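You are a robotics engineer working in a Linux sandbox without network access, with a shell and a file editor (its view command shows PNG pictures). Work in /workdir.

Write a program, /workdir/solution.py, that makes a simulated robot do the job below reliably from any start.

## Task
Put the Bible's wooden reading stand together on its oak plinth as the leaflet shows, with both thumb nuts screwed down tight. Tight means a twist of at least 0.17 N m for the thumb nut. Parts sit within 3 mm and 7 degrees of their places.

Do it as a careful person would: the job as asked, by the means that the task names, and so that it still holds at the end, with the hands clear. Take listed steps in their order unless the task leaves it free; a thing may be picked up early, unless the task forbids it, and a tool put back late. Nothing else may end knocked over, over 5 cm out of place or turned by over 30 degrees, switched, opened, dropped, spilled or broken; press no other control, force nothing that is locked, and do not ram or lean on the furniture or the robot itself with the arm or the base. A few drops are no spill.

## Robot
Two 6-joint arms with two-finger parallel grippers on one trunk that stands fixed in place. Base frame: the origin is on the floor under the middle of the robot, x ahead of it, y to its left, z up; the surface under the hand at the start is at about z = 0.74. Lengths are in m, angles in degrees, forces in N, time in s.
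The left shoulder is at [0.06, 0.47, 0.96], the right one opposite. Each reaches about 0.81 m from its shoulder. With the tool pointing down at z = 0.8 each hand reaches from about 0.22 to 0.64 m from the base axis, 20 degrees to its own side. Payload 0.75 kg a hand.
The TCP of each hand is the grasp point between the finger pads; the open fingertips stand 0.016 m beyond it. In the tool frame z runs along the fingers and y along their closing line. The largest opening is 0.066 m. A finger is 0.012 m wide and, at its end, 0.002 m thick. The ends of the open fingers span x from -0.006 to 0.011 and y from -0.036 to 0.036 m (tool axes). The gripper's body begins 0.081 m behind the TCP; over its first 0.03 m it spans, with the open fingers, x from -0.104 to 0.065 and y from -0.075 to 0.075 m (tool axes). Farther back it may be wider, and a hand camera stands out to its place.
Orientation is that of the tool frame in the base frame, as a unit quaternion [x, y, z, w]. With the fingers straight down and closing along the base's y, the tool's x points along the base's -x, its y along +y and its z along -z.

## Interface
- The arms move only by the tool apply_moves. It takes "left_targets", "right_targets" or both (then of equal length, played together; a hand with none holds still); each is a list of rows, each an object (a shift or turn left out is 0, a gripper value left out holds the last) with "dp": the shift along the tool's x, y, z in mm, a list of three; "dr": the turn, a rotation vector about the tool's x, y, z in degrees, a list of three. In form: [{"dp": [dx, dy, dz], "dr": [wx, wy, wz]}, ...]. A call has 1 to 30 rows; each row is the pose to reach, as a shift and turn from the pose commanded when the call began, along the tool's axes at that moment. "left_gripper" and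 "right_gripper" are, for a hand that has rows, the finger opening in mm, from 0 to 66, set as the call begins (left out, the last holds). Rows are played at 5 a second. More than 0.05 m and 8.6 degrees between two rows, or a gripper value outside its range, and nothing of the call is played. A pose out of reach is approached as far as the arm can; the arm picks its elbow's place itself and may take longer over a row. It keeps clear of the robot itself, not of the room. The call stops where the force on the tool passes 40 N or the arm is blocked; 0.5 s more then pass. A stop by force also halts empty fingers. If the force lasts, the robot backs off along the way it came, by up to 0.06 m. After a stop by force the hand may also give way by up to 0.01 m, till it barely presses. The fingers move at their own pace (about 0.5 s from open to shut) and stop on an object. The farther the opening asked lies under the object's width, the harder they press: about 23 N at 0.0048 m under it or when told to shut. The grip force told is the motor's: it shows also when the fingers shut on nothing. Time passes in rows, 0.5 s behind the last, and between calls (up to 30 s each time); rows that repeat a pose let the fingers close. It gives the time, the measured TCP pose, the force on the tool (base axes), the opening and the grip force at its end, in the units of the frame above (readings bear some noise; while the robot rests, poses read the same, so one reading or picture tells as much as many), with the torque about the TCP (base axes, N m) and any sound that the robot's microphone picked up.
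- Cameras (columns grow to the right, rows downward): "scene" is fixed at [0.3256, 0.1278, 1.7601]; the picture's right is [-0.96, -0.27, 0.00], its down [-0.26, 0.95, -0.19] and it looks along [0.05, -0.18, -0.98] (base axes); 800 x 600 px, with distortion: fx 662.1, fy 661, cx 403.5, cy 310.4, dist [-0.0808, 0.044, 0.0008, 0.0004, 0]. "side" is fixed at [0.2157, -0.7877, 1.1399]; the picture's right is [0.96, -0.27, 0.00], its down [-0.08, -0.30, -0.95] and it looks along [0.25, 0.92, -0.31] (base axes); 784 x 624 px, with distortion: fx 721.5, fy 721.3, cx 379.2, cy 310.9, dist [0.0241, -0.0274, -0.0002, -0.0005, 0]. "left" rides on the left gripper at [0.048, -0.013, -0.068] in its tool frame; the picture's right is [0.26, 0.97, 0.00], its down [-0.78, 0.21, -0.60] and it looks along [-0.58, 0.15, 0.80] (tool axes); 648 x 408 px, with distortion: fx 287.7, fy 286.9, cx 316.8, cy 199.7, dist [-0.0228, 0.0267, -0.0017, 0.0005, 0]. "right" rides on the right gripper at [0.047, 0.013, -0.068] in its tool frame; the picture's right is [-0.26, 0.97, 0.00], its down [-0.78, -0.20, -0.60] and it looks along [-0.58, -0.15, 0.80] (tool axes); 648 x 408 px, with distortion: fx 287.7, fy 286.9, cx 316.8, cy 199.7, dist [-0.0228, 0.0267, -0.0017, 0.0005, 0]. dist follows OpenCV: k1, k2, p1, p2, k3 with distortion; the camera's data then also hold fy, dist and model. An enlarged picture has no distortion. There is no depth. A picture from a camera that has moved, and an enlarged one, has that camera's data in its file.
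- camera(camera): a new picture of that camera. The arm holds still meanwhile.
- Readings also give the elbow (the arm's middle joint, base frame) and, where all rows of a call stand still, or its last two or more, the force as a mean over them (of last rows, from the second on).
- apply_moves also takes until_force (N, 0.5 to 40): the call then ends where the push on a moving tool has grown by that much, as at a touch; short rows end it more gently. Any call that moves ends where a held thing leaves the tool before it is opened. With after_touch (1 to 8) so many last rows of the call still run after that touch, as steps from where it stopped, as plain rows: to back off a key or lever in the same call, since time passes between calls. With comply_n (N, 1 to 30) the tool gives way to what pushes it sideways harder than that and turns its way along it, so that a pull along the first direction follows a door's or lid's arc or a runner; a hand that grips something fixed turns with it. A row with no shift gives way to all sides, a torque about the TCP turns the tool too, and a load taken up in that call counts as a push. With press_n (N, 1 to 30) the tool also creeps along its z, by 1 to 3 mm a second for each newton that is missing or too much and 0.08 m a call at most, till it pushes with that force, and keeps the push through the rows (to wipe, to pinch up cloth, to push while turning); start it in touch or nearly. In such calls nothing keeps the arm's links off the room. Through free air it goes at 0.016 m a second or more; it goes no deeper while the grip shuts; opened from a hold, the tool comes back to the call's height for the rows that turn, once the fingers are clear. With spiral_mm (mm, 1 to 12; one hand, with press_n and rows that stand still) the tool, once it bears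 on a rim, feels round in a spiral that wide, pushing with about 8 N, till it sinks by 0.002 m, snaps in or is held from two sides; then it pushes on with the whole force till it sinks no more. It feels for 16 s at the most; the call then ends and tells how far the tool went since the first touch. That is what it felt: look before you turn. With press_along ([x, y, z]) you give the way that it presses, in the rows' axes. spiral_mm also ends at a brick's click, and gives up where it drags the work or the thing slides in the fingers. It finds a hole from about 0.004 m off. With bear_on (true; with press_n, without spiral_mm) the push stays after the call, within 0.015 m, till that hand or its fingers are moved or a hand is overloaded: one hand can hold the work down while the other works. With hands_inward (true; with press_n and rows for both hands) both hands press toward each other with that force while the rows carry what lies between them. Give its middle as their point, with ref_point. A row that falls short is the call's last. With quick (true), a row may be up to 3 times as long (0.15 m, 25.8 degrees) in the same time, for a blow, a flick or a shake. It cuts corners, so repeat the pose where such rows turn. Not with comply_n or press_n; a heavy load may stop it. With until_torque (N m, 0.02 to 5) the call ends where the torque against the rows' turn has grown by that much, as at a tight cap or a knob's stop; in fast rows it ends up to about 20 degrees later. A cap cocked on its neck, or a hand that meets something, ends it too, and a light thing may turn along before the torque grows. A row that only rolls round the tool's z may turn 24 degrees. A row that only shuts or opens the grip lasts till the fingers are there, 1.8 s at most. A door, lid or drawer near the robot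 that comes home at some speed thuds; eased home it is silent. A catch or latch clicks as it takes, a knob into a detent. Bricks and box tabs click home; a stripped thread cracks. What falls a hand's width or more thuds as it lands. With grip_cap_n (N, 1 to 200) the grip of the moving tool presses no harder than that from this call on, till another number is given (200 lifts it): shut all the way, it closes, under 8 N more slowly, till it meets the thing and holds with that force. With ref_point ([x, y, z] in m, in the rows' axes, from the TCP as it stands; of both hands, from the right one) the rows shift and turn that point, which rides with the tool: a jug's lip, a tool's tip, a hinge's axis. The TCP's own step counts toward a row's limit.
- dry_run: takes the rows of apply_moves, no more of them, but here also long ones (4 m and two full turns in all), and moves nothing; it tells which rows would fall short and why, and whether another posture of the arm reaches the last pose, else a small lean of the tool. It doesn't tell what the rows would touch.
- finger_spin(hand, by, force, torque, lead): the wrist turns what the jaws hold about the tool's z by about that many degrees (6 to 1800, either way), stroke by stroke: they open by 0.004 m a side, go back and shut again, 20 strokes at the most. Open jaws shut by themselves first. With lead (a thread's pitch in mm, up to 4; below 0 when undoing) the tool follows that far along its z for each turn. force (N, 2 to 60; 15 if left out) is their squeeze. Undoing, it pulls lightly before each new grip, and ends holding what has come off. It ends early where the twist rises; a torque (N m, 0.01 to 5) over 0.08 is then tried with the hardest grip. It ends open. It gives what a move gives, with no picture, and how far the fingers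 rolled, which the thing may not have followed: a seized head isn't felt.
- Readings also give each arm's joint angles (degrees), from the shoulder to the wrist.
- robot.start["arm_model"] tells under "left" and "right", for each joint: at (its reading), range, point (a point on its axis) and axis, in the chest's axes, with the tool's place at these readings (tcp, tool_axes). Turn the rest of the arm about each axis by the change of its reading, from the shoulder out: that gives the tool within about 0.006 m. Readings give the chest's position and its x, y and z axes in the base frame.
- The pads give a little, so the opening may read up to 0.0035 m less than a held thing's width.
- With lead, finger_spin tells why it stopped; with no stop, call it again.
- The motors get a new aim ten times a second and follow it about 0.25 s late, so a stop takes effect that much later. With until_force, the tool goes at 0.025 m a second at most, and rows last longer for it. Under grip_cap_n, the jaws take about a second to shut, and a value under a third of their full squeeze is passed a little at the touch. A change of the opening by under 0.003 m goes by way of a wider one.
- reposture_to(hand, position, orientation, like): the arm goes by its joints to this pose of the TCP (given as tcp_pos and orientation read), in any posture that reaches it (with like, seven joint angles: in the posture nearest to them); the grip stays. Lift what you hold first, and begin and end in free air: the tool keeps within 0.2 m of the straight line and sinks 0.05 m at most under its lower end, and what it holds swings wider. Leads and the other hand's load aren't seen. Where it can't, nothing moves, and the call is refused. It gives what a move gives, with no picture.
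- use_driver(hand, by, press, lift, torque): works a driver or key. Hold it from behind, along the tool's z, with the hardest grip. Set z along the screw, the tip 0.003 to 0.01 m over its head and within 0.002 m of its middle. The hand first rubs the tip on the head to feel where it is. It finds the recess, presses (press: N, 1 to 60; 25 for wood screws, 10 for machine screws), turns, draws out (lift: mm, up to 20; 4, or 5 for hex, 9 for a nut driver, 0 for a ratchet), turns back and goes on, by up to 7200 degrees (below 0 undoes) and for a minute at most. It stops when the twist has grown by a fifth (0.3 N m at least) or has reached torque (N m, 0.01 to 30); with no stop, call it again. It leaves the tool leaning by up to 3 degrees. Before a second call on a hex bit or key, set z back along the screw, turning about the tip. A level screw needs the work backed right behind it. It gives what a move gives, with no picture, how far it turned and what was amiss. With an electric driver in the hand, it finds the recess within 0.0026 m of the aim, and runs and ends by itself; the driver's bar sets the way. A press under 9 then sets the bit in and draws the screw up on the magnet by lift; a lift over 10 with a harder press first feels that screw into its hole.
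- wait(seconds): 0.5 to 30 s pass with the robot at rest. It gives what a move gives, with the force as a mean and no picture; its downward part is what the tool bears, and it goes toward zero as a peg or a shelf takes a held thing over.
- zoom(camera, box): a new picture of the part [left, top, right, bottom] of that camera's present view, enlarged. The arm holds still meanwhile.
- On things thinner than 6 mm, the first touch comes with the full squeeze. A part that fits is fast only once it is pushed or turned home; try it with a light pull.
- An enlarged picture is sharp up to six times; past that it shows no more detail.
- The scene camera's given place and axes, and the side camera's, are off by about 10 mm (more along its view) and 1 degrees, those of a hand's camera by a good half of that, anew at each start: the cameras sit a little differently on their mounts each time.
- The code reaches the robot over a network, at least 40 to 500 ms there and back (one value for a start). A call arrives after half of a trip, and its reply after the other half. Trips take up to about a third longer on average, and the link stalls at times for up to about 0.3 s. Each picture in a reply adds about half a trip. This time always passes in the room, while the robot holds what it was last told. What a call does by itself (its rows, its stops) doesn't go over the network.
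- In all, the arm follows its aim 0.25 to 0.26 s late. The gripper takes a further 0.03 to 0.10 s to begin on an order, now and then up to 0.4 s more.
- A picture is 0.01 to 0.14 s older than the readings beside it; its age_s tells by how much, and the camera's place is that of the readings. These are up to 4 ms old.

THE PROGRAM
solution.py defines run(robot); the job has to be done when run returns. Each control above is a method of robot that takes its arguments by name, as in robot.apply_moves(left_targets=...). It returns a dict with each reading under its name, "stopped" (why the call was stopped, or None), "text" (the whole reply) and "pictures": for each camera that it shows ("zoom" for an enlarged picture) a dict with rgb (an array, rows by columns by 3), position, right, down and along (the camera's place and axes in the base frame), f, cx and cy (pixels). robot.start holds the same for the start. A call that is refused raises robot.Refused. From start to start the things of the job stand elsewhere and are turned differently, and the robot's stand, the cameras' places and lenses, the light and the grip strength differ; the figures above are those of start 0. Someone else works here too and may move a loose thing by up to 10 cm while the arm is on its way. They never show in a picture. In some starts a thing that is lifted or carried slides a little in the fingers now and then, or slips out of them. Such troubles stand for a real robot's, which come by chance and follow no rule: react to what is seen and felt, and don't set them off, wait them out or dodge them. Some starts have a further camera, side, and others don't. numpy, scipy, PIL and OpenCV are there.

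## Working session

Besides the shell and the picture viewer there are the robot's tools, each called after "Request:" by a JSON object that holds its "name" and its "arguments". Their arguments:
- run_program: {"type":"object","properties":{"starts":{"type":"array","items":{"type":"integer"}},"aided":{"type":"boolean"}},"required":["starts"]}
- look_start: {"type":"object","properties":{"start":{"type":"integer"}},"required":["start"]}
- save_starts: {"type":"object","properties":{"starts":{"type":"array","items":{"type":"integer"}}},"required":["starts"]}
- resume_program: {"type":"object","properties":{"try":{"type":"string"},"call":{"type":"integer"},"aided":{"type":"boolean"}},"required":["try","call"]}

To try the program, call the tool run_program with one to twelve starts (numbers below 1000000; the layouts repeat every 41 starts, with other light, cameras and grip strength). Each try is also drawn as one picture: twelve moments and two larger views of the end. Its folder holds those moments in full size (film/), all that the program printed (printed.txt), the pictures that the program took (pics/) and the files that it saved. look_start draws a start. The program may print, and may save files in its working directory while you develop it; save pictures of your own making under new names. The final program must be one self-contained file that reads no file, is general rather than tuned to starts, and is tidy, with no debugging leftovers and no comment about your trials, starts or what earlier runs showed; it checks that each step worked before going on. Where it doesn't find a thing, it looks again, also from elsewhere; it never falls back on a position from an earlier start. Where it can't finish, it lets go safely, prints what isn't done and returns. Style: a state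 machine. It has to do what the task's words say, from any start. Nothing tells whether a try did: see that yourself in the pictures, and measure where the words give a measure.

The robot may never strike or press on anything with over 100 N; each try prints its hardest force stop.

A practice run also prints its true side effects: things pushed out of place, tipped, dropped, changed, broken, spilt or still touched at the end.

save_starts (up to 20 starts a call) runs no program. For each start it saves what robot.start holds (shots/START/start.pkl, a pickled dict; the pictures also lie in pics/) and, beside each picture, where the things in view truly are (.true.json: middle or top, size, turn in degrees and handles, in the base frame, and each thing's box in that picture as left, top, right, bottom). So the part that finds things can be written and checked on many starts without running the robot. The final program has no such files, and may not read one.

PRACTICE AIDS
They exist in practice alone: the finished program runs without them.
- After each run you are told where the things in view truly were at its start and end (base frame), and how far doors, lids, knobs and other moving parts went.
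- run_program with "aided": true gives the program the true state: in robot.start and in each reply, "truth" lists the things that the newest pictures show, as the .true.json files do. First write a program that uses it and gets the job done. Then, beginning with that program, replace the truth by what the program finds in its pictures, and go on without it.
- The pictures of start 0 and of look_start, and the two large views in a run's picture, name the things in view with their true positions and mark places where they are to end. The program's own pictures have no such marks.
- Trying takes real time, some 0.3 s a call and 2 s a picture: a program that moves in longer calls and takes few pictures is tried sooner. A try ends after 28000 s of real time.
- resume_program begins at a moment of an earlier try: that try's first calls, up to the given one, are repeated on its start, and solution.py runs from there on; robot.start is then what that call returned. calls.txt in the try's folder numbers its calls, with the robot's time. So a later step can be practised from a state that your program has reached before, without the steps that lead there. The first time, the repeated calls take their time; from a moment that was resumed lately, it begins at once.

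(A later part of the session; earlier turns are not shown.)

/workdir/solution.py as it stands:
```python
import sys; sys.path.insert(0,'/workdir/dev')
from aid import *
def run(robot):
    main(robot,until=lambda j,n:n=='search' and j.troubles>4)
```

```bash
cd /workdir; cat src/g_find.py src/h_plan.py
```

```text
# ---------------------------------------------------------- finding things

WORK_MIDDLE, WORK_HALVES = np.array([0.46, -0.08]), np.array([0.28, 0.5])


def sightings(view, known, shape, rest, load):
    """Poses at which the picture, laid flat on the table, shows the shape's outline in its colour."""
    skin = carry(rest, shape.skin())
    size = np.linalg.norm(skin[:, :2], axis=1).max()
    step = np.clip(size / 12, 1.2 * MM, 3 * MM)
    border, ring = int(size / step) + 5, int(round(6 * MM / step))
    counts = (WORK_HALVES / step).astype(int) + border
    xs, ys = np.meshgrid(*(m + step * np.arange(-n, n + 1) for m, n in zip(WORK_MIDDLE, counts)), indexing="ij")
    ground = np.stack([xs, ys, np.full_like(xs, TABLE + 0.6 * skin[:, 2].max())], -1)
    alike = [body for body in known if body.shape.material in (shape.material, BLACK)]
    credit = np.select([view.covered(alike, 1) | (view.materials == BLACK), view.shows(shape.material),
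                        np.isin(view.materials, [each.material for each in load]), view.covered(known)],
                       [0.3, 1.0, 0.55, 0.15], 0.0)
    flat = view.read(credit, ground, 0.3).astype(np.float32)
    best, yaws = np.zeros_like(flat), np.zeros_like(flat)
    round_about = 0.1 if np.ptp(skin[:, :2], axis=0).min() > 1.9 * size else 2 * np.pi if shape is SIDE else np.pi
    for yaw in np.arange(0, round_about, 4 * DEG if size > 0.04 else 10 * DEG):
        outline = np.zeros((2 * border + 1,) * 2, np.uint8)
        outline[tuple((carry(spin(EZ, yaw), skin)[:, :2] / step).round().astype(int).T + border)] = 1
        outline = cv2.morphologyEx(outline, cv2.MORPH_CLOSE, np.ones((3, 3), np.uint8))
        around = grown(outline, ring) - outline
        score = cv2.filter2D(flat, -1, (outline / outline.sum() - around / around.sum()).astype(np.float32))
        yaws[score > best], best = yaw, np.maximum(score, best)
    best, found = best[border:-border, border:-border], []
    xs, ys, yaws = (grid[border:-border, border:-border] for grid in (xs, ys, yaws))
    while best.max() > 0.33 and len(found) < 6:
        k = np.unravel_index(best.argmax(), best.shape)
        found.append((float(best[k]), flat_pose(xs[k], ys[k], TABLE, yaws[k])))
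        offsets = carry(inverse(found[-1][1]), np.stack([xs, ys, xs], -1))[..., :2]
        best[np.all(np.abs(offsets) < np.abs(skin[:, :2]).max(0) + 4 * MM, axis=-1)] = 0
    return found


def come_to_rest(shape, flat, heights, eye):
    """The pose in which a shape that seems from eye to lie flat on the table lies on a relief."""
    skin, pose = shape.skin(5 * MM), flat
    middle = carry(flat, skin.mean(0))
    slopes = np.array(list(itertools.product(np.linspace(-0.7, 0.7, 71), repeat=2)))
    for _ in range(2):
        points = carry(flat, skin)
        needed = TABLE + heights[cells(carry(pose, skin))] - points[:, 2]
        lifts = (needed - slopes @ (points - middle)[:, :2].T).max(1)
        best = np.argmin(lifts + 2 * MM * np.abs(slopes).sum(1))
        rise = max(0.0, lifts[best]) * (eye - middle) / (eye - middle)[2]
        pose = shift(*rise) @ spin(np.cross(np.r_[slopes[best], 0], EZ), 1, middle) @ flat
    return pose


def has_bore(view, pose):
    """Whether a nut at this pose shows a dark hole, which a cap or a lid does not."""
    top = carry(pose, (0, 0, 7.5 * MM)) + 7.5 * MM * EZ
    angles = np.arange(12) * np.pi / 6
    out = np.stack([np.cos(angles), np.sin(angles), 0 * angles], -1) * MM
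    light = tones(view.rgb)[..., 2]
    hole, face = (view.read(light, top + radius * out, 0) for radius in (1.8, 6))
    return np.median(face) - np.percentile(hole, 20) > 0.2


def footing(kind, pose):
    """How unsure the pose of a part is that lies like this."""
    level = any(rest[2, :3] @ pose[2, :3] > np.cos(1.5 * DEG) for rest in kind.rests)
    return ON_TABLE if level else LEANING


class Finder:
    """Looks for things in a view, and adds those that its edges and colours bear out to the world."""

    def __init__(self, world, view, arm=None):
        self.world, self.view, self.arm = world, view, arm

    def known(self):
        return [Body(thing.shape, thing.pose, measured=False) for thing in self.world.things] + self.world.hiding(self.arm)

    def nearer(self, point, shape):
        half = 0.07 if np.ptp(shape.skin(), axis=0).max() < 0.1 else 0.16
        return self.view if self.arm else self.world.close_view(point, half) or self.view

    def rate(self, view, shape, pose, freedom, seats=()):
        """Fits a shape to the view, with what its seats seem to hold; gives a mark and the pose."""
        slack, others, view = Slack(pose[:3, 3], *np.array(freedom)), self.known(), copy.copy(view)
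        if not (self.arm or self.world.scene_known):
            view.guess, view.slacks = view.pose, [Slack(ORIGIN, 12 * EZ, 0)]
        seated = [Body(each, pose @ seat, [slack]) for each, seat in seats]
        bodies = [Body(shape, pose, [slack])] + [body for body in seated if view.colour_match(body, others) > 0.25]
        radius = 12 * MM * view.focal[0] / length(pose[:3, 3] - view.pose[:3, 3])
        fit([(view, bodies + others)], int(np.clip(radius, 10, 40)))
        support = sum(body.seen * body.support for body in bodies) / (sum(body.seen for body in bodies) + 4)
        colour = view.colour_match(bodies[0], bodies[1:] + others)
        filled = sum(body.support > 0.4 for body in bodies[1:])
        if colour < 0.4 or (shape is NUT and not has_bore(view, bodies[0].pose)):
            return 0.0, pose
        return support + (-0.12 if seats and not filled else 0.04 * filled), bodies[0].pose

    def find(self, kind, seats=()):
        """The poses at which the view shows things of a kind that are not known yet, the likeliest first."""
        options = [(score, flat, rest) for rest in kind.rests
                   for score, flat in sightings(self.view, self.known(), kind.shape, rest, [each for each, _ in seats])]
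        ways = {plinth_kind: turns(EZ, 2), block_kind: turns(EZ, 2), peg_kind: turns(EZ, 2),
                cradle_kind: turns(EZ, 4)[:2]}.get(kind, [np.eye(4)])
        tried = [thing.pose for thing in self.world.decoys if thing.kind is kind]
        for _, flat, _ in sorted(options, key=lambda option: 0.5 * length(option[1][:2, 3] - WORK_MIDDLE) - option[0]):
            if any(length((flat - each)[:2, 3]) < 20 * MM for each in tried):
                continue
            tried.append(flat)
            view = self.nearer(flat[:3, 3], kind.shape)
            near = [each @ way @ rest for _, each, rest in options if apart(flat, each)[0] < 20 * MM for way in ways]
            if kind is nut_kind:
                near = [flat @ rest for rest in kind.rests[:2]] + [pose for pose in near if abs(pose[2, 2]) < 0.5]
            guesses = [pose for each in near for pose in self.lies(kind, each)]
            mark, pose = max((self.rate(view, kind.shape, guess, 2 * np.array(footing(kind, guess)), seats)
                              for guess in guesses), key=lambda rated: rated[0])
            if mark > 0.56:
                yield pose

    def lies(self, kind, flat):
        """The ways in which a part may lie: on the table, or on the things that it overlaps."""
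        poses = [flat]
        heights = cv2.erode(self.world.relief([thing for thing in self.world.things if not thing.held]), np.ones((2, 2)))
        for cap in (0.021, 0.033, 0.2) if kind not in HOLDERS else ():
            pose = come_to_rest(kind.shape, flat, np.where(heights > cap, 0.018, heights), self.view.pose[:3, 3])
            if all(apart(pose, other)[0] > 2 * MM for other in poses):
                poses.append(pose)
        return poses

    def fill(self, holder):
        """Adds the missing parts that stand in the seats of a holder."""
        world, view = self.world, self.nearer(holder.pose[:3, 3] + 0.03 * EZ, RAIL)
        for kind, seat in holder.kind.seats:
            taken = any(apart(thing.pose, holder.pose @ seat)[0] < 15 * MM for thing in world.all(kind))
            if world.missing(kind) and not taken:
                mark, pose = self.rate(view, kind.shape, holder.pose @ seat, ((2.5, 2.5, 0), (0, 0, 1)))
                if mark > (0.55 if holder.kind is plinth_kind else 0.4):
                    world.add(kind, pose).attach(holder, IN_SEAT)

    def take_stock(self):
        """Finds all that is still missing, as far as this view shows it."""
        world = self.world
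        for kind in HOLDERS:
            if not world.all(kind):
                seats = [(each.shape, seat) for each, seat in kind.seats if kind is not plinth_kind]
                for pose in itertools.islice(self.find(kind, seats), 1):
                    floor = footprint(world.add(kind, pose).points(), CELL)
                    for thing in world.things:
                        if thing.carrier is None and thing.kind not in HOLDERS and floor[cells(thing.points())].any():
                            world.forget(thing)
        for holder in (holder for kind in HOLDERS[::-1] for holder in world.all(kind)):
            if any(world.missing(kind) for kind, _ in holder.kind.seats):
                self.fill(holder)
        for kind in NEEDED:
            if kind not in HOLDERS:
                for pose in itertools.islice(self.find(kind), world.missing(kind)):
                    world.add(kind, pose).freedom = footing(kind, pose)

    def follow(self, holder):
        """Finds a holder that has been moved, with all that it carries; tells whether it did."""
        world, things = self.world, self.world.things
        seats = [(rider.shape, rider.local) for rider in world.riders(holder)]
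        world.forget(holder)
        pose = next((pose for pose in self.find(holder.kind, seats) if apart(pose, holder.pose)[0] < 0.16), None)
        world.things = things
        if pose is not None:
            holder.put(pose)
        return pose is not None

    def prove(self, nut):
        """Tells whether a thing shows to be a nut from close by, and finds out which face is up."""
        things = self.world.things
        self.world.forget(nut)
        poses = [nut.pose, nut.pose @ nut_kind.rests[1]]
        (mark, _), (other_mark, other) = (self.rate(self.view, NUT, pose, ON_TABLE) for pose in poses)
        self.world.things = things
        if other_mark > mark + 0.03:
            nut.put(other)
        return max(mark, other_mark) > 0.4


# ------------------------------------------------------------- free space

CELL = 2 * MM
MAP_CORNER, MAP_SIZE = np.array([0.08, -0.9]), np.array([440, 840])
CELL_PLACES = np.stack(np.meshgrid(*(corner + CELL * np.arange(count) for corner, count in zip(MAP_CORNER, MAP_SIZE)),
                                   indexing="ij"), -1)


def cells(points):
    return tuple(np.clip(np.round((points[..., :2] - MAP_CORNER) / CELL).astype(int), 0, MAP_SIZE - 1).T)


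def footprint(points, margin):
    mask = np.zeros(MAP_SIZE, np.uint8)
    mask[cells(points)] = 1
    return grown(mask, int(margin / CELL)) > 0


def distances(area):
    return CELL * cv2.distanceTransform((~area).astype(np.uint8), cv2.DIST_L2, 3)


class Clutter:
    """Everything on the table that is not part of the job, as what is left where no view shows the mat."""

    LEVELS = np.arange(0.002, 0.25, 0.01)

    def __init__(self):
        self.filled = np.ones((len(self.LEVELS), *(MAP_SIZE // 2)), bool)
        self.floor, self.heights = np.zeros(MAP_SIZE, bool), np.zeros(MAP_SIZE, np.float32)

    def carve(self, view, things, hiding):
        eye = view.pose[:3, 3]
        known = view.covered([Body(thing.shape, thing.pose) for thing in things], 3)
        free = ((view.materials == MAT) | known) & ~view.covered(hiding, 2)
        free = cv2.erode(cv2.medianBlur(free.astype(np.uint8), 5), np.ones((2, 2), np.uint8)) > 0
        places = CELL_PLACES[::2, ::2]
        for filled, level in zip(self.filled, self.LEVELS):
            points = np.c_[places[filled], np.full(filled.sum(), TABLE + level)]
            steep = eye[2] - points[:, 2] > 0.45 * np.linalg.norm(points[:, :2] - eye[:2], axis=1)
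            filled[filled] = ~(view.read(free, points, False) & steep)
        blocked = cv2.morphologyEx(self.filled[0].astype(np.uint8), cv2.MORPH_OPEN, np.ones((3, 3), np.uint8))
        self.floor = np.kron(blocked == 0, np.ones((2, 2), bool))
        blocked[:int(np.median(np.argmin(blocked, axis=0)[blocked.min(0) == 0])) + 4] = 0
        inner = 2 * CELL * cv2.distanceTransform(blocked, cv2.DIST_L2, 3)
        carved = 0.01 * (1 + np.cumprod(self.filled, axis=0).sum(0))
        heights = blocked * np.minimum(carved, np.minimum(0.1 + inner, 10 * grown(inner, 6)))
        self.heights = np.kron(heights, np.ones((2, 2))).astype(np.float32)


# ---------------------------------------------------------------- planning

FINE, NEAR, ROOMY = 3 * MM, 8 * MM, 20 * MM
STAND_FRONT, STAND_TOP = 0.17, 0.835  # the robot's own stand
# One way to have a part in a hand; the tool's pose in the part's frame is way @ grasp.pose.
Hold = namedtuple("Hold", "cost arm grasp way")
# A hold, and what follows it: the goal's pose for the part, or the part's pose in the air and the next hold.
Plan = namedtuple("Plan", "cost hold pose taker")


def hand_points(opening):
    return np.vstack([finger_shape(opening).skin(6 * MM), PALM.skin(12 * MM)])


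class Room:
    """The height of all that a hand has to keep clear of, with three widths of margin."""

    def __init__(self, world, without=(), hands=()):
        things = [thing for thing in world.things if thing not in without and (thing.carrier in hands or not thing.held)]
        self.heights = np.maximum(world.clutter.heights, world.relief(things))
        self.heights[CELL_PLACES[..., 0] < STAND_FRONT] = STAND_TOP - TABLE
        self.floor = world.clutter.floor
        for points in (carry(arm.pose, hand_points(arm.opening)) for arm in hands):
            np.maximum.at(self.heights, cells(points), points[:, 2] - TABLE)
        self.tops = {margin: TABLE + grown(self.heights, round(margin / CELL)) for margin in (FINE, NEAR, ROOMY)}

    def gap(self, points, margin):
        return float(np.min(points[:, 2] - self.tops[margin][cells(points)]))

    def clearance(self):
        """How far each cell of the table is from the nearest thing or edge."""
        return distances(~self.floor | (self.heights > 0))

    def roomy(self, pose, points):
        return self.gap(carry(pose, points), ROOMY) > ROOMY

    def crowding(self, pose, opening):
        """A cost for how near an open hand comes to things on its way in to a pose; infinite where it touches."""
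        fingers, palm = finger_shape(opening).skin(6 * MM), PALM.skin(12 * MM)
        for back in (0, 0.02, 0.05):
            there = backed(pose, back)
            if self.gap(carry(there, fingers), FINE) < 1.2 * MM or self.gap(carry(there, palm), NEAR) < NEAR:
                return np.inf
        return float(np.clip(1 - self.gap(carry(pose, palm), ROOMY) / ROOMY, 0, 1.5))


def strain(arm, *poses, least=7 * MM):
    """A cost for how near these poses take an arm to the ends of its joints; infinite beyond them."""
    cost = 0.0
    for pose in poses:
        joints, spare = arm.reach(pose)
        slacks = np.minimum(joints - LOWEST, HIGHEST - joints) * (1, 2.5, 1, 1, 1, 1)
        slack = min(slacks.min(), joints[4] - 8 * DEG)
        if spare < least or slack < 7 * DEG:
            return np.inf
        cost = max(cost, max(0, 35 * MM - spare) / (15 * MM) + max(0, 25 * DEG - slack) / (20 * DEG))
    return cost


def holds(arm, room, kind, pose, grasps=None, facing=None, least=7 * MM):
    """The ways in which an arm can have a part at a pose, the best first.

    Facing is what its camera should see, and least how much of its length it has to have to spare.
    """
    grasps = kind.grasps if grasps is None else grasps
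    tools = pose @ np.array(kind.alike)[:, None] @ np.array([grasp.pose for grasp in grasps])
    wrists = tools[..., :3, 3] - HAND * tools[..., :3, 2]
    near = np.linalg.norm(wrists - arm.shoulder, axis=-1) < UPPER_ARM + FOREARM + 0.02
    found = []
    for i, k in np.argwhere(near & (tools[..., 2, 2] < -0.4) & (np.abs(tools[..., 2, 1]) < 0.6)):
        tool, grasp = tools[i, k], grasps[k]
        cost = strain(arm, tool, raised(tool, kind.joint.entry + 0.025), backed(tool, 0.06), least=least)
        if cost < np.inf:
            cost += room.crowding(tool, grasp.opening) + grasp.cost + 3 * abs(tool[2, 1]) + 1 + tool[2, 2]
        if facing is not None:
            cost += 0.6 * (1 + tool[:3, 0] @ (facing - tool[:3, 3]) / max(0.08, length(facing - tool[:3, 3])))
        if cost < np.inf:
            found.append(Hold(cost, arm, grasp, kind.alike[i]))
    return sorted(found, key=lambda hold: hold.cost)


def first_holds(world, part):
    """The hold that a part is in, or those in which it can be taken; cramped ones where there are no others."""
    if part.held:
        return [Hold(0.0, part.carrier, part.carrier.grasp.moved_to(inverse(part.local)), np.eye(4))]
    world.clutter.heights[footprint(part.points(), 10 * MM)] = 0
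    room = Room(world, without=[part])
    for grasps in (part.kind.grasps, part.kind.cramped_grasps):
        found = [hold for arm in world.arms for hold in holds(arm, room, part.kind, part.pose, grasps)]
        if found:
            break
    return sorted(found, key=lambda hold: hold.cost)


def hands_clear(giver, taker):
    """Whether two holds on one part leave both hands room, also as they open and draw back."""
    relative = inverse(giver.way @ giver.grasp.pose) @ taker.way @ taker.grasp.pose
    if relative[2, 2] > np.cos(35 * DEG) or length(carry(relative, -0.09 * EZ) + 0.09 * EZ) < 0.1:
        return False
    if PALM.distance(carry(relative, PALM.skin(12 * MM))) < 14 * MM:
        return False
    for first, second, placing in ((giver, taker, relative), (taker, giver, inverse(relative))):
        shut = finger_shape(first.grasp.width)
        for opening, back in ((second.grasp.width, 0), (second.grasp.opening, 0), (second.grasp.opening, 0.02)):
            points = carry(backed(placing, back), finger_shape(opening).skin(6 * MM))
            if shut.distance(points) < 4 * MM or PALM.distance(points) < 12 * MM:
                return False
    return True


def meeting(room, kind, giver, taker):
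    """A cost and a pose for a part in the air at which both hands can have it."""
    tools = {hold.arm.side: hold.way @ hold.grasp.pose for hold in (giver, taker)}
    leftward = unit(tools[-1][:3, 2] - tools[1][:3, 2])
    up = -tools[1][:3, 2] - tools[-1][:3, 2]
    up = unit(up) if length(up) > 0.1 else across(leftward)[0]
    local = frame(np.array([np.cross(leftward, up), leftward, up]).T, (tools[1][:3, 3] + tools[-1][:3, 3]) / 2)
    points = np.vstack([kind.shape.skin(8 * MM)] + [carry(backed(tool, back), hand_points(WIDE))
                                                    for tool in tools.values() for back in (0, 0.045, 0.09)])
    options = itertools.product((0, 25, -25, 50, -50, 80, -80, 120, -120, 180), (0, 20, -20), (0, 20, -20),
                                (0.4, 0.34, 0.28), (0.88, 0.93, 0.98, 1.03))
    rated = sorted((abs(pitch) / 50 + (abs(yaw) + abs(bank)) / 40 + 6 * (0.4 - x) + 6 * (z - 0.88), pitch, yaw, bank, x, z)
                   for pitch, yaw, bank, x, z in options)
    best = np.inf, None
    for cost, pitch, yaw, bank, x, z in rated[:400]:
        if cost >= best[0]:
            break
        pose = frame(about_z(yaw * DEG) @ about_y(-pitch * DEG) @ turn(EX * bank * DEG), (x, 0, z)) @ inverse(local)
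        for hold in (giver, taker):
            tool = pose @ tools[hold.arm.side]
            cost += strain(hold.arm, tool, backed(tool, 0.1)) if cost < best[0] else 0
        if cost < best[0] and room.roomy(pose, points):
            best = cost, pose
    return best


class Router:
    """Plans how a part gets from one of several holds to its goal, through the other hand where need be."""

    def __init__(self, world, thing, goal):
        self.world, self.kind, self.goal = world, thing.kind, goal
        self.room = Room(world, without=[thing])
        self.facing = world.all(plinth_kind)[0].pose[:3, 3]

    def endings(self, arm, grasps):
        """For each grasp, the best hold with which the arm can put the part at the goal."""
        if self.kind is nut_kind:
            grasps = [grasp for grasp in grasps if grasp.pose[2, 2] < -np.cos(10 * DEG)]
        found = holds(arm, self.room, self.kind, self.goal, grasps, self.facing, 22 * MM) if grasps else []
        return {hold.grasp: hold for hold in reversed(found)}

    def direct(self, starts):
        plans = []
        for arm in self.world.arms:
            ends = self.endings(arm, list(dict.fromkeys(hold.grasp for hold in starts if hold.arm is arm)))
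            plans += [Plan(hold.cost + ends[hold.grasp].cost, hold, ends[hold.grasp].way, None)
                      for hold in starts if hold.arm is arm and hold.grasp in ends]
        return min(plans, key=lambda plan: plan.cost, default=None)

    def passing(self, starts, takers, budget=6000):
        """The cheapest way from one of the starts to one of the takers, whose cost is that of all that follows."""
        starts = list({(hold.arm, hold.grasp): hold for hold in reversed(starts)}.values())
        pairs = sorted(((start, taker) for start in starts for taker in takers if taker.arm is not start.arm),
                       key=lambda pair: pair[0].cost + pair[1].cost)
        best = Plan(np.inf, None, None, None)
        for start, taker in pairs[:budget]:
            if start.cost + taker.cost + 1 >= best.cost:
                break
            giver = start._replace(way=np.eye(4))
            for way in self.kind.alike[::max(1, len(self.kind.alike) // 16) | 1]:
                if hands_clear(giver, taker._replace(way=way)):
                    cost, pose = meeting(self.room, self.kind, giver, taker._replace(way=way))
                    if start.cost + taker.cost + cost < best.cost:
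                        best = Plan(start.cost + taker.cost + cost, start, pose, taker._replace(way=way))
                    if cost < 1:
                        break
        return best if best.hold else None

    def plan(self, starts, passes=2):
        direct = self.direct(starts)
        if not passes or (direct and direct.cost < starts[0].cost + 6):
            return direct
        ends = sorted((hold for arm in self.world.arms for hold in self.endings(arm, self.kind.grasps).values()),
                      key=lambda hold: hold.cost)
        single = self.passing(starts, ends)
        if direct and (not single or direct.cost < single.cost + 3):
            return direct
        if single or passes < 2:
            return single
        middles = [Hold(grasp.cost, arm, grasp, np.eye(4)) for arm in self.world.arms
                   for grasp in sorted(self.kind.grasps, key=lambda grasp: grasp.cost)[::3]]
        onward = (self.passing([middle], ends, 12) for middle in middles)
        return self.passing(starts, [plan.hold._replace(cost=plan.cost) for plan in onward if plan])


def resting_place(world, thing, starts, keep_free):
    """A plan and a free place on the table to lay a part down at; at worst it is set down as it is."""
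    rest = max(thing.kind.rests, key=lambda rest: rest[2, :3] @ thing.pose[2, :3])
    plan, spot = free_spot(world, thing, rest, starts, keep_free)
    if plan or not thing.held:
        return plan, spot
    fingers = carry(thing.carrier.pose, hand_points(thing.carrier.grasp.opening))
    lowest = min(thing.points()[:, 2].min(), fingers[:, 2].min() - FINE)
    return free_spot(world, thing, frame(thing.pose[:3, :3], EZ * (thing.pose[2, 3] - lowest)), starts, keep_free)


def free_spot(world, thing, rest, starts, keep_free):
    """A plan and a place, handy for the right arm, at which a part can rest in this way."""
    room = Room(world, without=[thing])
    clearance = np.minimum(room.clearance(), distances(keep_free) + 12 * MM) * ~keep_free
    places = CELL_PLACES[90:280:8, 60:560:8].reshape(-1, 2)
    options = []
    for arm in {hold.arm for hold in starts}:
        ranges = [np.linalg.norm(places - each.shoulder[:2], axis=1) for each in (world.right, arm)]
        costs = (40 * np.maximum(ranges[0] - 0.5, 0) + 40 * np.maximum(0.33 - ranges[0], 0)
                 + 20 * np.maximum(ranges[1] - 0.54, 0) + 2 * np.linalg.norm(places - thing.pose[:2, 3], axis=1))
        for yaw in np.arange(0, 180, 30) * DEG if thing.kind is not nut_kind else [0]:
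            outline = carry(spin(EZ, yaw) @ rest, thing.shape.skin(12 * MM))[:, None, :2]
            spare = clearance[cells(places + outline)].min(1)
            marks = np.where(spare > 10 * MM, costs + 150 * np.maximum(0.028 - spare, 0), np.inf)
            options += [(marks[k], arm, flat_pose(*places[k], TABLE, yaw) @ rest)
                        for k in np.argsort(marks)[:24:3] if marks[k] < np.inf]
    plain = [grasp for grasp in thing.kind.grasps if grasp.cost < 0.8 and thing.kind is not side_kind]
    best = np.inf, None, None
    for cost, arm, pose in sorted(options, key=lambda option: option[0]):
        if cost >= best[0] - starts[0].cost:
            break
        cost += min((hold.cost for hold in holds(world.right, room, thing.kind, pose, plain)), default=6) if plain else 0
        mine = [hold for hold in starts if hold.arm is arm]
        ends = holds(arm, room, thing.kind, pose, list(dict.fromkeys(hold.grasp for hold in mine))[:12])
        ends = {hold.grasp: hold for hold in reversed(ends)}
        for hold in mine:
            if hold.grasp in ends and cost + hold.cost + ends[hold.grasp].cost < best[0]:
                total = cost + hold.cost + ends[hold.grasp].cost
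                best = total, Plan(total, hold, ends[hold.grasp].way, None), pose
    return best[1:]


def stretch(arm, plinth):
    """How far out an arm has to work, fingers down, on a plinth at this pose."""
    spots = [(x, y, 0) for x, y in STUDS] + [(x, y + dy, 0) for x, y in SLOTS for dy in (0, 45)]
    return np.linalg.norm(carry(plinth, np.array(spots) * MM)[:, :2] - arm.shoulder[:2], axis=1).max()


def way_of_plinth(world):
    """A hold and the poses by which to slide the plinth into the right arm's reach, and the floor that takes."""
    arm, plinth = world.right, world.all(plinth_kind)[0]
    loose = [thing for thing in world.things if thing.carrier in (None, plinth) and thing.kind in NEEDED]
    room = Room(world, without=loose)
    clearance = room.clearance()
    outline = plinth.points(10 * MM)
    outline = outline[outline[:, 2] < TABLE + 2 * MM]
    at_start = clearance[cells(outline)].min()

    def swept(corners):
        return np.vstack([np.linspace(a, b, 2 + int(length(b - a) / 0.008)) for a, b in zip(corners, corners[1:])])

    def passable(steps):
        gone = np.linalg.norm(steps, axis=1)
        return np.all(clearance[cells(outline + steps[:, None])].min(0) > np.minimum(0.02, at_start + 0.2 * gone) - 3 * MM)

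    moves = [np.array([x, y, 0]) for x in np.arange(-0.28, 0.05, 0.01) for y in np.arange(-0.32, 0.1, 0.01)]
    moves = [move for move in moves if clearance[cells(outline + move)].min() > 0.017]
    costs = [100 * max(0, stretch(arm, shift(*move) @ plinth.pose) - 0.535) + 3 * length(move)
             + 30 * max(0, 0.035 - clearance[cells(outline + move)].min()) for move in moves]
    starts = holds(arm, room, plinth_kind, plinth.pose)
    for k in np.argsort(costs)[:300]:
        for via in (moves[k] / 2, moves[k] * (0.7, 0.2, 0), moves[k] * EX, moves[k] * EY):
            steps = swept([ORIGIN, via, moves[k]])
            if not passable(steps):
                continue
            poses = [shift(*move) @ plinth.pose for move in (via, moves[k])]
            for hold in starts:
                tools = [shift(*step) @ plinth.pose @ hold.grasp.pose for step in steps[::4]]
                if strain(arm, *tools) + sum(room.crowding(tool, hold.grasp.opening) for tool in tools) < np.inf:
                    floor = footprint((outline + steps[:, None]).reshape(-1, 3), 0.02)
                    return hold, poses, floor | footprint(outline + moves[k], 0.035)
    return None
```

```bash
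cd /workdir; cat src/i_moves.py
```

```text
# ------------------------------------------------------------------- moves

class Trouble(Exception):
    """A step did not come out as it should."""


class Hands:
    """The moves of the job, each guided by the hand's camera and checked."""

    def __init__(self, world):
        self.world = world

    def gripped(self, arm):
        """Whether the fingers have shut on something of the width that their grasp is meant for."""
        return -5 * MM < arm.opening - arm.grasp.width < 3.5 * MM

    def expect(self, arm, stopped=None):
        load = self.world.load(arm)
        if load and arm.opening < 3 * MM:
            raise Trouble(f"the {load.kind.name} has left the {arm.name} hand")
        if stopped:
            raise Trouble(f"the {arm.name} arm was {stopped}")

    def move(self, arm, pose, pace=0.5, **options):
        self.expect(arm, arm.move(pose, pace, **options))

    def see(self, arm, thing, above=False, again=False):
        """Looks at a thing. One that has been seen just before may now be out of sight, but not gainsaid."""
        self.world.look(arm, thing, above)
        shown = any(each.shown for each in [thing] + self.world.riders(thing))
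        if not (shown or thing.carrier is arm or (again and not thing.gainsaid)):
            raise Trouble(f"the {arm.name} camera does not show the {thing.kind.name} where it should be")

    def travel(self, arm, target, opening=None, stay_up=False):
        """Goes to a pose: up till there is room, across, and down."""
        world, load = self.world, self.world.load(arm)
        room = Room(world, hands=[world.other(arm)])
        points = hand_points(max(arm.opening, opening or 0))
        if load:
            points = np.vstack([points, carry(load.local, load.shape.skin(8 * MM))])

        def above(pose):
            heights = [raised(pose, height) for height in np.arange(0, 0.3, 0.01)]
            return next((each for each in heights if room.roomy(each, points)), pose)

        rise, end = above(arm.pose), above(target)
        first, last = arm.joints_for(rise), arm.joints_for(end)
        count = 2 + int(np.abs(last - first)[:5].max() / (1.5 * DEG) + abs(last - first)[5] / (8 * DEG))
        crossing, up = np.linspace(first, last, count), np.array([0, -1, 0, 0, 1, 0]) * DEG
        lifts = np.array([next((lift for lift in range(30) if room.gap(carry(arm.pose_at(joints + lift * up), points), ROOMY)
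                                > 0.8 * ROOMY), 30) for joints in crossing])
        offsets = np.abs(np.subtract.outer(np.arange(count), np.arange(count)))
        lifts = (lifts - np.maximum(offsets - 3, 0)).max(1)
        if apart(arm.pose, arm.pose_at(first + lifts[0] * up))[0] > 5 * MM:
            self.expect(arm, arm.follow(arm.straight(rise) + [first + lifts[0] * up], 0.6))
        self.expect(arm, arm.follow(crossing + np.outer(lifts, up), 0.8 if load else 1.0, opening=opening))
        if apart(arm.pose, target)[0] > 8 * MM and not stay_up:
            self.move(arm, target, 0.6)

    def retire(self, arm):
        """Takes an empty hand out of the way and out of sight; one with a load only rises clear."""
        if self.world.load(arm):
            self.travel(arm, arm.pose, stay_up=True)
        elif apart(arm.pose, arm.rest)[0] > 0.03:
            self.travel(arm, arm.rest)

    def home_in(self, arm, pose):
        """Goes the last millimetres to a pose, but does not stay pressing on what the fingertips meet."""
        for back in (4 * MM, MM, 0, 0):
            if arm.borne or (not back and apart(arm.pose, pose)[0] < 1.8 * MM):
                break
            self.expect(arm, arm.play([arm.joints_for(backed(pose, back))] * 2))
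        if arm.borne:
            self.expect(arm, arm.play([arm.joints_for(raised(arm.pose, MM))] * 2, 0))

    def approach(self, thing, hold, distance=0.06):
        """Brings the open hand in front of a hold on a thing, and looks at it."""
        self.travel(hold.arm, backed(thing.pose @ hold.way @ hold.grasp.pose, distance), hold.grasp.opening)
        self.see(hold.arm, thing)

    def close_on(self, thing, hold):
        """Goes in to a hold on a thing and shuts the hand; gives the thing's pose in the hand."""
        arm, tool = hold.arm, hold.way @ hold.grasp.pose
        self.move(arm, backed(thing.pose @ tool, 0.022), 0.4)
        self.see(arm, thing, again=True)
        self.move(arm, backed(thing.pose @ tool, 0.008), 0.4)
        self.home_in(arm, thing.pose @ tool)
        if apart(arm.pose, thing.pose @ tool)[0] > 6 * MM:
            raise Trouble(f"the {arm.name} hand does not get to the {thing.kind.name}")
        arm.grasp = hold.grasp
        arm.grip(0)
        if not self.gripped(arm):
            raise Trouble(f"the {arm.name} hand has not got the {thing.kind.name}")
        off = inverse(thing.pose @ tool) @ arm.pose
        return inverse(hold.grasp.pose @ frame(turn(turn_vector(off[:3, :3]) * EY), off[:3, 3] * (1, 0, 1)))

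    def ease(self, arm):
        """Takes the push off whatever the hand bears on."""
        arm.play([arm.joints] * 2, 0)

    def let_go(self, arm, back=0.05):
        self.ease(arm)
        arm.grip(arm.grasp.opening)
        arm.grasp = None
        self.move(arm, backed(arm.pose, back), 0.3)

    def pick(self, thing, hold):
        local = self.close_on(thing, hold)
        thing.carrier, thing.local, thing.freedom = hold.arm, local, IN_HAND
        self.move(hold.arm, raised(hold.arm.pose, thing.kind.joint.entry + 0.015), 0.2)
        self.see(hold.arm, thing)

    def hand_over(self, thing, pose, taker):
        giver = thing.carrier
        self.travel(giver, pose @ inverse(thing.local))
        self.see(giver, thing)
        self.approach(thing, taker, 0.08)
        local = self.close_on(thing, taker)
        thing.carrier, thing.local = taker.arm, local
        self.let_go(giver, 0.09)
        taker.arm.grip(0)
        self.expect(taker.arm)
        self.retire(giver)
        self.see(taker.arm, thing)

    def lower(self, thing, goal, heights, learn=0.0):
        """Leads a held part through these heights over its goal; tells at what height it ended."""
        arm = thing.carrier
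        path = [arm.joints_for(raised(goal, height) @ inverse(thing.local)) for height in heights]
        self.expect(arm, arm.play(path + path[-1:], learn))
        return thing.pose[2, 3] - goal[2, 3]

    def lay_down(self, thing, goal):
        arm = thing.carrier
        self.travel(arm, raised(goal, 0.02) @ inverse(thing.local))
        self.see(arm, thing)
        self.lower(thing, goal, (0.012, 0.008), 0.6)
        for height in np.arange(4, -12, -3) * MM:
            if self.lower(thing, goal, [height]) > height + 3 * MM:
                break
        flat = flat_pose(*thing.pose[:2, 3], goal[2, 3], heading((thing.pose @ inverse(goal))[:3, 0]))
        thing.carrier, thing.local, thing.freedom = None, flat @ frame(goal[:3, :3]), ON_TABLE
        self.let_go(arm)
        self.see(arm, thing)

    def insert(self, thing, plinth, seat):
        """Puts a held part down into its seat on the plinth, and tries anew where it does not go in."""
        arm, joint = thing.carrier, thing.kind.joint
        self.travel(arm, raised(plinth.pose @ seat, joint.entry + 0.02) @ inverse(thing.local))
        self.see(arm, plinth, thing.kind.seen_from_above)
        gripped_at = carry(inverse(thing.local), PADS)
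        for count, aim in enumerate(joint.aims):
            self.move(arm, raised(plinth.pose @ seat, joint.entry + 0.009) @ inverse(thing.local), 0.3)
            self.see(arm, plinth, thing.kind.seen_from_above, again=True)
            if count and length(carry(thing.local, gripped_at) - PADS) > 6 * MM:
                raise Trouble(f"the {thing.kind.name} has slid in the fingers")
            goal = plinth.pose @ shift(*aim) @ seat
            for height in (6, 4.5, 3, 2.5, 2, 2):
                self.lower(thing, goal, [joint.entry + height * MM], 0.6)
                if height <= 3 and length(thing.pose[:2, 3] - goal[:2, 3]) < 0.7 * MM:
                    break
            if self.sink(thing, goal, count < joint.spirals):
                self.world.find_in_hand(arm, self.world.hand_view(arm))
                if misfit(thing, shift(*(thing.pose - goal)[:2, 3]) @ goal) < 1.6:
                    return
            self.move(arm, raised(arm.pose, goal[2, 3] + joint.entry + 0.009 - thing.pose[2, 3]), 0.25)
        raise Trouble(f"the {thing.kind.name} does not go into its place")

    def sink(self, thing, goal, feel):
        """Lowers a part from just over its seat, and may feel it in from the rim; tells whether it went in."""
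        joint = thing.kind.joint
        for top in np.arange(joint.entry + 2 * MM, 0, -joint.stride):
            bottom = max(top - joint.stride, -2.5 * MM)
            height = self.lower(thing, goal, np.linspace(top, bottom, 4)[1:])
            entered = height < joint.entry - 7 * MM
            if height > max(bottom + joint.lag + entered * 3 * MM, joint.home):
                if feel:
                    self.lower(thing, goal, [height - MM])
                    thing.carrier.feel_in(7, 3.5)
                    self.expect(thing.carrier)
                return thing.pose[2, 3] - goal[2, 3] < joint.home
        return self.lower(thing, goal, (-3 * MM, -4.5 * MM)) < joint.home

    def slide(self, plinth, hold, poses):
        """Pinches the plinth's end and draws it over the table through these poses."""
        arm, tool = hold.arm, hold.way @ hold.grasp.pose
        self.approach(plinth, hold)
        self.close_on(plinth, hold)
        height = arm.pose[2, 3]
        for pose in poses:
            target = pose @ tool
            target[2, 3] = height
            start, count = arm.pose, 1 + int(apart(arm.pose, target)[0] / 0.05)
            for k in range(count):
                before = arm.pose
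                self.move(arm, between(start, target, (k + 1) / count), 0.25)
                plinth.put(shift(*(arm.pose - before)[:2, 3]) @ plinth.pose)
                self.see(arm, plinth, above=True)
        self.let_go(arm)
        self.see(arm, plinth, above=True)

    def screw(self, arm, nut, seat):
        """Turns a nut that sits on its stud down stroke by stroke; gives the twist that it ends with."""
        grasp, plinth = nut_kind.grasps[0], nut.carrier
        start, end = 165 * DEG * arm.side, -165 * DEG * arm.side
        nut.local, twist = raised(seat, max(0.0, nut.local[2, 3] - seat[2, 3])), 0.0
        for stroke in range(12):
            self.expect(arm, arm.roll(start))
            if stroke % 2 == 0:
                self.see(arm, nut)
            height = max(0.0, nut.local[2, 3] - seat[2, 3])
            centred = frame(DOWN, (plinth.pose @ raised(seat, height) @ grasp.pose)[:3, 3])
            joints = np.r_[arm.joints_for(centred)[:5], start]
            for _ in range(3):
                if apart(arm.pose, arm.pose_at(joints))[0] > 1.5 * MM:
                    self.expect(arm, arm.play([joints] * 2))
            arm.grasp = grasp
            arm.grip(0)
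            if not self.gripped(arm):
                raise Trouble("the fingers do not find the thumb nut")
            if arm.roll(end, 0.9 * MM, (23 if height > 4 * MM else 12) * DEG, until_torque=0.16):
                twist = max(twist, self.tighten(arm, end))
            nut.local = raised(nut.local, -min(0.9 * MM, height))
            arm.grip(0.036)
            if twist > TIGHT:
                break
        self.let_go(arm, 0.03)
        return twist

    def tighten(self, arm, end):
        """Turns on in small steps till the twist is ample or the pads slip; gives the most that it reached."""
        readings, peak = [0.0], 0.0
        while peak < AMPLE and len(readings) < 26 and abs(arm.joints[5]) < abs(end) + 8 * DEG:
            arm.roll(arm.command[5] - arm.side * (3 if readings[-1] < 0.05 else 1.2) * DEG)
            readings.append(arm.twist)
            peak = max(peak, np.mean(readings[-2:]))
        return peak - WRIST_FRICTION


# Twists in N m: what the job asks with a margin, the reading to stop at, and the wrist's own share in it.
TIGHT, AMPLE, WRIST_FRICTION = 0.21, 0.37, 0.06


def misfit(thing, goal):
    """How far a part is from its goal, with 1 for 3 mm or 5 degrees."""
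    off, middle = inverse(goal) @ thing.pose, thing.shape.skin().mean(0)
    axis = {nut_kind: EZ, peg_kind: EZ, rail_kind: EX}.get(thing.kind)
    if axis is None:
        angle = min(apart(way, off)[1] for way in thing.kind.alike)
    else:
        cosine = axis @ off[:3, :3] @ axis
        angle = np.arccos(np.clip(abs(cosine) if thing.kind is rail_kind else cosine, -1, 1))
    return max(length(carry(off, middle) - middle) / (3 * MM), angle / (5 * DEG))
```

```bash
cd /workdir; cat src/j_job.py; cat dev/go.sh dev/build.sh dev/sum.sh dev/lg.sh
```

```text
# ------------------------------------------------------- the state machine

TRIES = 7
# Where the hands look from (side, x, y): always at the start, and also when something is missing.
LOOKOUTS = [(1, 0.36, 0.2), (1, 0.36, 0.52), (-1, 0.36, -0.15), (-1, 0.3, -0.42)]
MORE_LOOKOUTS = [(-1, 0.23, -0.12), (1, 0.23, 0.15), (1, 0.47, 0.2), (-1, 0.47, -0.2), (-1, 0.23, -0.35)]
ON_STUD = ((0.5, 0.5, 3), (1, 1, 0))
LET_GO = ((1.3, 1.3, 1.3), (1.5, 1.5, 1.5))
SEATED = ((0.6, 0.6, 0.6), (0.6, 0.6, 0.4))


class Job:
    """Each state is a method that does one thing and gives the next state."""

    def __init__(self, robot):
        self.world = World(robot)
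        self.hands = Hands(self.world)
        self.seated = {}
        self.step = self.part = self.goal = self.plan = self.spot = self.way = None
        self.keep_free = np.zeros(MAP_SIZE, bool)
        self.troubles = self.picks = self.inspections = 0
        self.reason = None

    def run(self, state):
        while state:
            try:
                state = state()
            except (Trouble, self.world.robot.Refused) as trouble:
                print("Trouble:", trouble)
                self.troubles, self.reason = self.troubles + 1, trouble
                state = [*[self.recover] * TRIES, self.give_up, self.withdraw, self.report][self.troubles]

    @property
    def plinth(self):
        if self.world.missing(plinth_kind):
            raise Trouble("the plinth is not to be found")
        return self.world.all(plinth_kind)[0]

    def wake(self):
        for arm in self.world.arms:
            arm.follow([arm.joints_for(raised(arm.pose, max(0, 1.03 - arm.pose[2, 3]))), arm.joints_for(arm.rest)])
        return self.survey

    def survey(self):
        world = self.world
        Finder(world, world.scene_view()).take_stock()
        anchors = world.all(plinth_kind) + world.all(block_kind)
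        if anchors:
            world.calibrate_scene(anchors)
        views = [(world.scene, world.hiding())] + [self.look_out(*place) for place in LOOKOUTS]
        views += [self.look_out(*place) for place in MORE_LOOKOUTS if any(map(world.missing, NEEDED))]
        for view, hiding in views:
            world.clutter.carve(view, world.things, hiding)
        return self.make_way

    def look_out(self, side, x, y):
        """Looks for what is missing with a hand's camera; gives the view and what hid things in it."""
        world = self.world
        arm = world.left if side > 0 else world.right
        self.hands.retire(world.other(arm))
        self.hands.travel(arm, frame(DOWN, (x, y, 1.0)))
        if arm.mat is None and not world.calibrate(arm):
            print(f"The {arm.name} camera's place on its mount is taken as told.")
        for radius in (70, 24):
            world.look(arm, radius=radius)
        Finder(world, world.view, arm).take_stock()
        return world.view, world.hiding(arm)

    def make_way(self):
        """Plans the plinth's way into reach, and has the loose parts that lie on it moved aside."""
        world = self.world
        if stretch(world.right, self.plinth.pose) < 0.555:
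            self.keep_free = footprint(self.plinth.points(), 0.03)
            return self.choose
        self.way = way_of_plinth(world)
        if not self.way:
            raise Trouble("there is no free way for the plinth")
        self.keep_free, self.goal = self.way[2], None
        in_way = [thing for thing in world.things if thing.kind not in HOLDERS and (
            thing.held or (thing.carrier is None and self.keep_free[cells(thing.points())].any()))]
        self.part = max(in_way, default=None, key=lambda thing: (
            thing.held, len(first_holds(world, thing)) > 0, thing.pose[0, 3]))
        return self.route if self.part else self.slide

    def slide(self):
        self.hands.retire(self.world.left)
        self.hands.slide(self.plinth, *self.way[:2])
        self.progress()
        return self.make_way

    def choose(self):
        """Takes the leaflet's next step and the part for it."""
        self.step = next((k for k in range(len(STEPS)) if k not in self.seated), None)
        if self.step is None:
            return self.inspect
        kind, seat = STEPS[self.step]
        parts = [thing for thing in self.world.all(kind) if thing not in self.seated.values()]
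        there = next((thing for thing in parts if not thing.held and min(
            misfit(thing, self.plinth.pose @ place) for each, place in plinth_kind.seats
            if each is kind and apart(place, seat)[0] < 0.01) < 1.3), None)
        held = next((thing for thing in self.world.things if thing.held), None)
        if held and (there or held.kind is not kind or self.troubles == 3):
            self.part, self.goal = held, None
        elif not parts:
            self.world.decoys.clear()
            raise Trouble(f"the {kind.name} is not to be found")
        elif there:
            self.part = there
            there.attach(self.plinth, ON_STUD if kind is nut_kind else SEATED)
            return self.screw if kind is nut_kind else self.check
        else:
            self.goal = raised(seat, NUT_TRAVEL) if kind is nut_kind else seat
            self.part = held or min(parts, key=self.effort)
        return self.route

    def effort(self, part):
        distance = apart(part.pose, self.plinth.pose @ self.goal)[0]
        return min((hold.cost for hold in first_holds(self.world, part)), default=100) + 10 * distance

    def route(self):
        """Decides what is next for the part: into a hand, into the other, onto the table or into its seat."""
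        world, part = self.world, self.part
        starts = first_holds(world, part)
        if not starts:
            raise Trouble(f"no hand can get at the {part.kind.name}")
        plan = spot = None
        if self.goal is not None:
            upright = part.kind is ledge_kind or (part.kind is nut_kind and part.pose[2, 2] > 0.3)
            plan = Router(world, part, self.plinth.pose @ self.goal).plan(starts, 0 if upright else 2)
        if not plan and part.held and self.plan and self.plan.hold.grasp is part.carrier.grasp:
            plan, spot = self.plan, self.spot
        if not plan:
            plan, spot = resting_place(world, part, starts, self.keep_free)
        if not plan:
            raise Trouble(f"there is no way on for the {part.kind.name}")
        self.plan, self.spot = plan, spot
        if not part.held:
            return self.approach
        return self.hand_over if self.plan.taker else self.insert if self.spot is None else self.lay_down

    def approach(self):
        world, part, arm = self.world, self.part, self.plan.hold.arm
        planned = part.pose
        self.hands.retire(world.other(arm))
        self.hands.approach(part, self.plan.hold)
        if part.kind is nut_kind and not Finder(world, world.view, arm).prove(part):
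            raise Trouble("what seemed to be a thumb nut is none")
        part.proved = True
        distance, angle = apart(planned, part.pose)
        return self.pick if distance < 8 * MM and angle < 8 * DEG else self.route

    def pick(self):
        self.picks += 1
        if self.picks > 3 * TRIES:
            raise Trouble(f"the {self.part.kind.name} gets no nearer to its place")
        self.hands.pick(self.part, self.plan.hold)
        return self.route

    def hand_over(self):
        self.hands.hand_over(self.part, self.plan.pose, self.plan.taker)
        return self.route

    def lay_down(self):
        self.hands.lay_down(self.part, self.spot @ self.plan.pose)
        return self.make_way

    def insert(self):
        part, arm = self.part, self.part.carrier
        self.hands.insert(part, self.plinth, self.goal @ self.plan.pose)
        part.attach(self.plinth, ON_STUD if part.kind is nut_kind else LET_GO)
        part.local = self.goal @ self.plan.pose
        if part.kind is nut_kind:
            self.hands.ease(arm)
            arm.grip(0.036)
            arm.grasp = None
            return self.screw
        self.hands.let_go(arm)
        self.hands.see(arm, part, above=True)
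        return self.check

    def screw(self):
        world, nut = self.world, self.part
        tool = frame(DOWN, nut.pose[:3, 3] + nut_kind.grasps[0].pose[:3, 3])
        arm = min(world.arms, key=lambda arm: length(arm.shoulder - tool[:3, 3]))
        if length(arm.pose[:3, 3] - tool[:3, 3]) > 0.01 or arm.pose[2, 2] > -np.cos(5 * DEG):
            self.hands.retire(world.other(arm))
            self.hands.travel(arm, raised(tool, 0.03), 0.04)
            self.hands.see(arm, nut)
            self.hands.move(arm, frame(DOWN, nut.pose[:3, 3] + nut_kind.grasps[0].pose[:3, 3]), 0.3)
        twist = self.hands.screw(arm, nut, STEPS[self.step][1])
        self.hands.see(arm, nut)
        if twist < TIGHT:
            raise Trouble(f"the thumb nut takes a twist of only {twist:.2f} N m")
        print(f"The thumb nut is tight at {twist:.2f} N m.")
        return self.check

    def check(self):
        part, seat = self.part, STEPS[self.step][1]
        if misfit(part, self.plinth.pose @ seat) > 1.3:
            raise Trouble(f"the {part.kind.name} does not sit in its place")
        part.freedom, self.seated[self.step] = SEATED, part
        self.progress()
        return self.choose

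    def progress(self):
        self.troubles = self.picks = 0

    def inspect(self):
        """Takes the hands away and looks at the whole stand from above."""
        for arm in self.world.arms:
            self.hands.retire(arm)
        self.world.scene_view()
        self.world.look(None, self.plinth)
        gone = next(filter(self.is_gone, self.seated.values()), None)
        if gone and self.inspections < 3:
            self.inspections += 1
            raise Trouble(f"the {gone.kind.name} has left its place")
        self.seated = {k: part for k, part in self.seated.items() if not self.is_gone(part)}
        return self.report

    def is_gone(self, part):
        """Whether the last look has shown that a part is not where it was."""
        if part not in self.seated.values():
            return part.seen > 12 and not part.shown
        screwed = part.kind in (ledge_kind, nut_kind) and 1 in self.seated
        return not screwed and part.seen > 12 and (part.support < 0.33 or part.colour < 0.25)

    def recover(self):
        """Lets go of all but a part that is still in the hand, and gets the hands clear."""
        world, self.plan = self.world, None
        for arm in world.arms:
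            if world.load(arm) and arm.opening < 3 * MM:
                world.forget(world.load(arm))
        for arm in sorted(world.arms, key=lambda arm: world.load(arm) is not None):
            if arm.grasp and not world.load(arm):
                self.hands.let_go(arm)
            self.hands.retire(arm)
            if world.load(arm):
                world.find_in_hand(arm, world.hand_view(arm))
        if self.part and not self.part.held and self.part not in self.seated.values():
            world.forget(self.part)
            world.decoys += [self.part] * (self.part.kind is nut_kind and not self.part.proved)
        return self.search

    def search(self):
        """Checks the place of each thing from above, and finds those that are gone, if need be by the hands' cameras."""
        world = self.world
        finder = Finder(world, world.scene_view())
        for thing in [thing for thing in world.things if thing.carrier is None]:
            if not world.look(None, thing) and thing.seen > 12 and thing.kind in HOLDERS and finder.follow(thing):
                world.look(None, thing)
            for each in [thing] + world.riders(thing):
                if self.is_gone(each) and each.kind not in HOLDERS:
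                    world.forget(each)
        finder.take_stock()
        for side, x, y in LOOKOUTS + MORE_LOOKOUTS:
            if any(map(world.missing, NEEDED)) and not world.load(world.left if side > 0 else world.right):
                self.look_out(side, x, y)
        self.seated = {k: part for k, part in self.seated.items() if part in world.things}
        return self.make_way

    def give_up(self):
        """Lays down what is still held, and takes the hands away."""
        self.recover()
        for arm in self.world.arms:
            part = self.world.load(arm)
            if part:
                plan, spot = resting_place(self.world, part, first_holds(self.world, part), np.zeros(MAP_SIZE, bool))
                if plan:
                    self.hands.lay_down(part, spot @ plan.pose)
        return self.withdraw

    def withdraw(self):
        for arm in self.world.arms:
            self.hands.retire(arm)
        return self.report

    def report(self):
        undone = [STEPS[k][0].name for k in range(len(STEPS)) if k not in self.seated]
        print(f"Not done: {', '.join(undone)} ({self.reason})." if undone else "The reading stand is together.")


def run(robot):
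    job = Job(robot)
    job.run(job.wake)
#!/bin/bash
# usage: go.sh "main args"
cat > /workdir/solution.py <<F
import sys; sys.path.insert(0,'/workdir/dev')
from aid import *
def run(robot):
    main(robot,$1)
F
#!/bin/bash
cat /workdir/src/[a-z]_*.py > /workdir/solution.py; python3 -m py_compile /workdir/solution.py && wc -l /workdir/solution.py
#!/bin/bash
# sum.sh RUN : one line per run with troubles and failed sinks
for d in /workdir/runs/$1*; do echo "--- $(basename $d): $(grep -c . $d/calls.txt) calls, $(grep '^==' $d/log.txt | tail -1)"
grep -h "TROUBLE\|REFUSED\|limit at 40\|thud\|crack" $d/log.txt | cut -c1-170 | head -${2:-12}
grep SINK $d/log.txt | awk '{printf "%s%s ", $3, ($4=="True"?"+":"-" $2)}'; echo " spirals $(grep -c spiral $d/log.txt)"; done
#!/bin/bash
# lg.sh RUN from to [kinds to keep] : condensed log
python3 - "$@" <<'P'
import sys,re,glob
a,b=int(sys.argv[2]),int(sys.argv[3]); keep=sys.argv[4].split(',') if len(sys.argv)>4 else None
for l in open(sorted(glob.glob('/workdir/runs/%s*/log.txt'%sys.argv[1]),key=lambda f:len(f))[0]):
    m=re.search(r'[#L](\d+)',l)
    if not m or not a<=int(m.group(1))<=b or re.search(r'== .* (route|choose|count)',l): continue
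    if keep: l=re.sub(r' (PL|le|nu|si|ra|pe|BL|CR)\d+:[\d./]+(\([-\d ]+\))?',lambda m:m.group(0) if m.group(1) in keep else '',l)
    l=re.sub(r'press_n=\S+ spiral_mm=\S+ press_along=\[.*?\]','SPIRAL',l); l=re.sub(r'the \w+ tool went since the first touch:','went',l); l=re.sub(r'(left|right)_gripper','g',l)
    print(re.sub(r' +',' ',l.strip())[:200])
P
```

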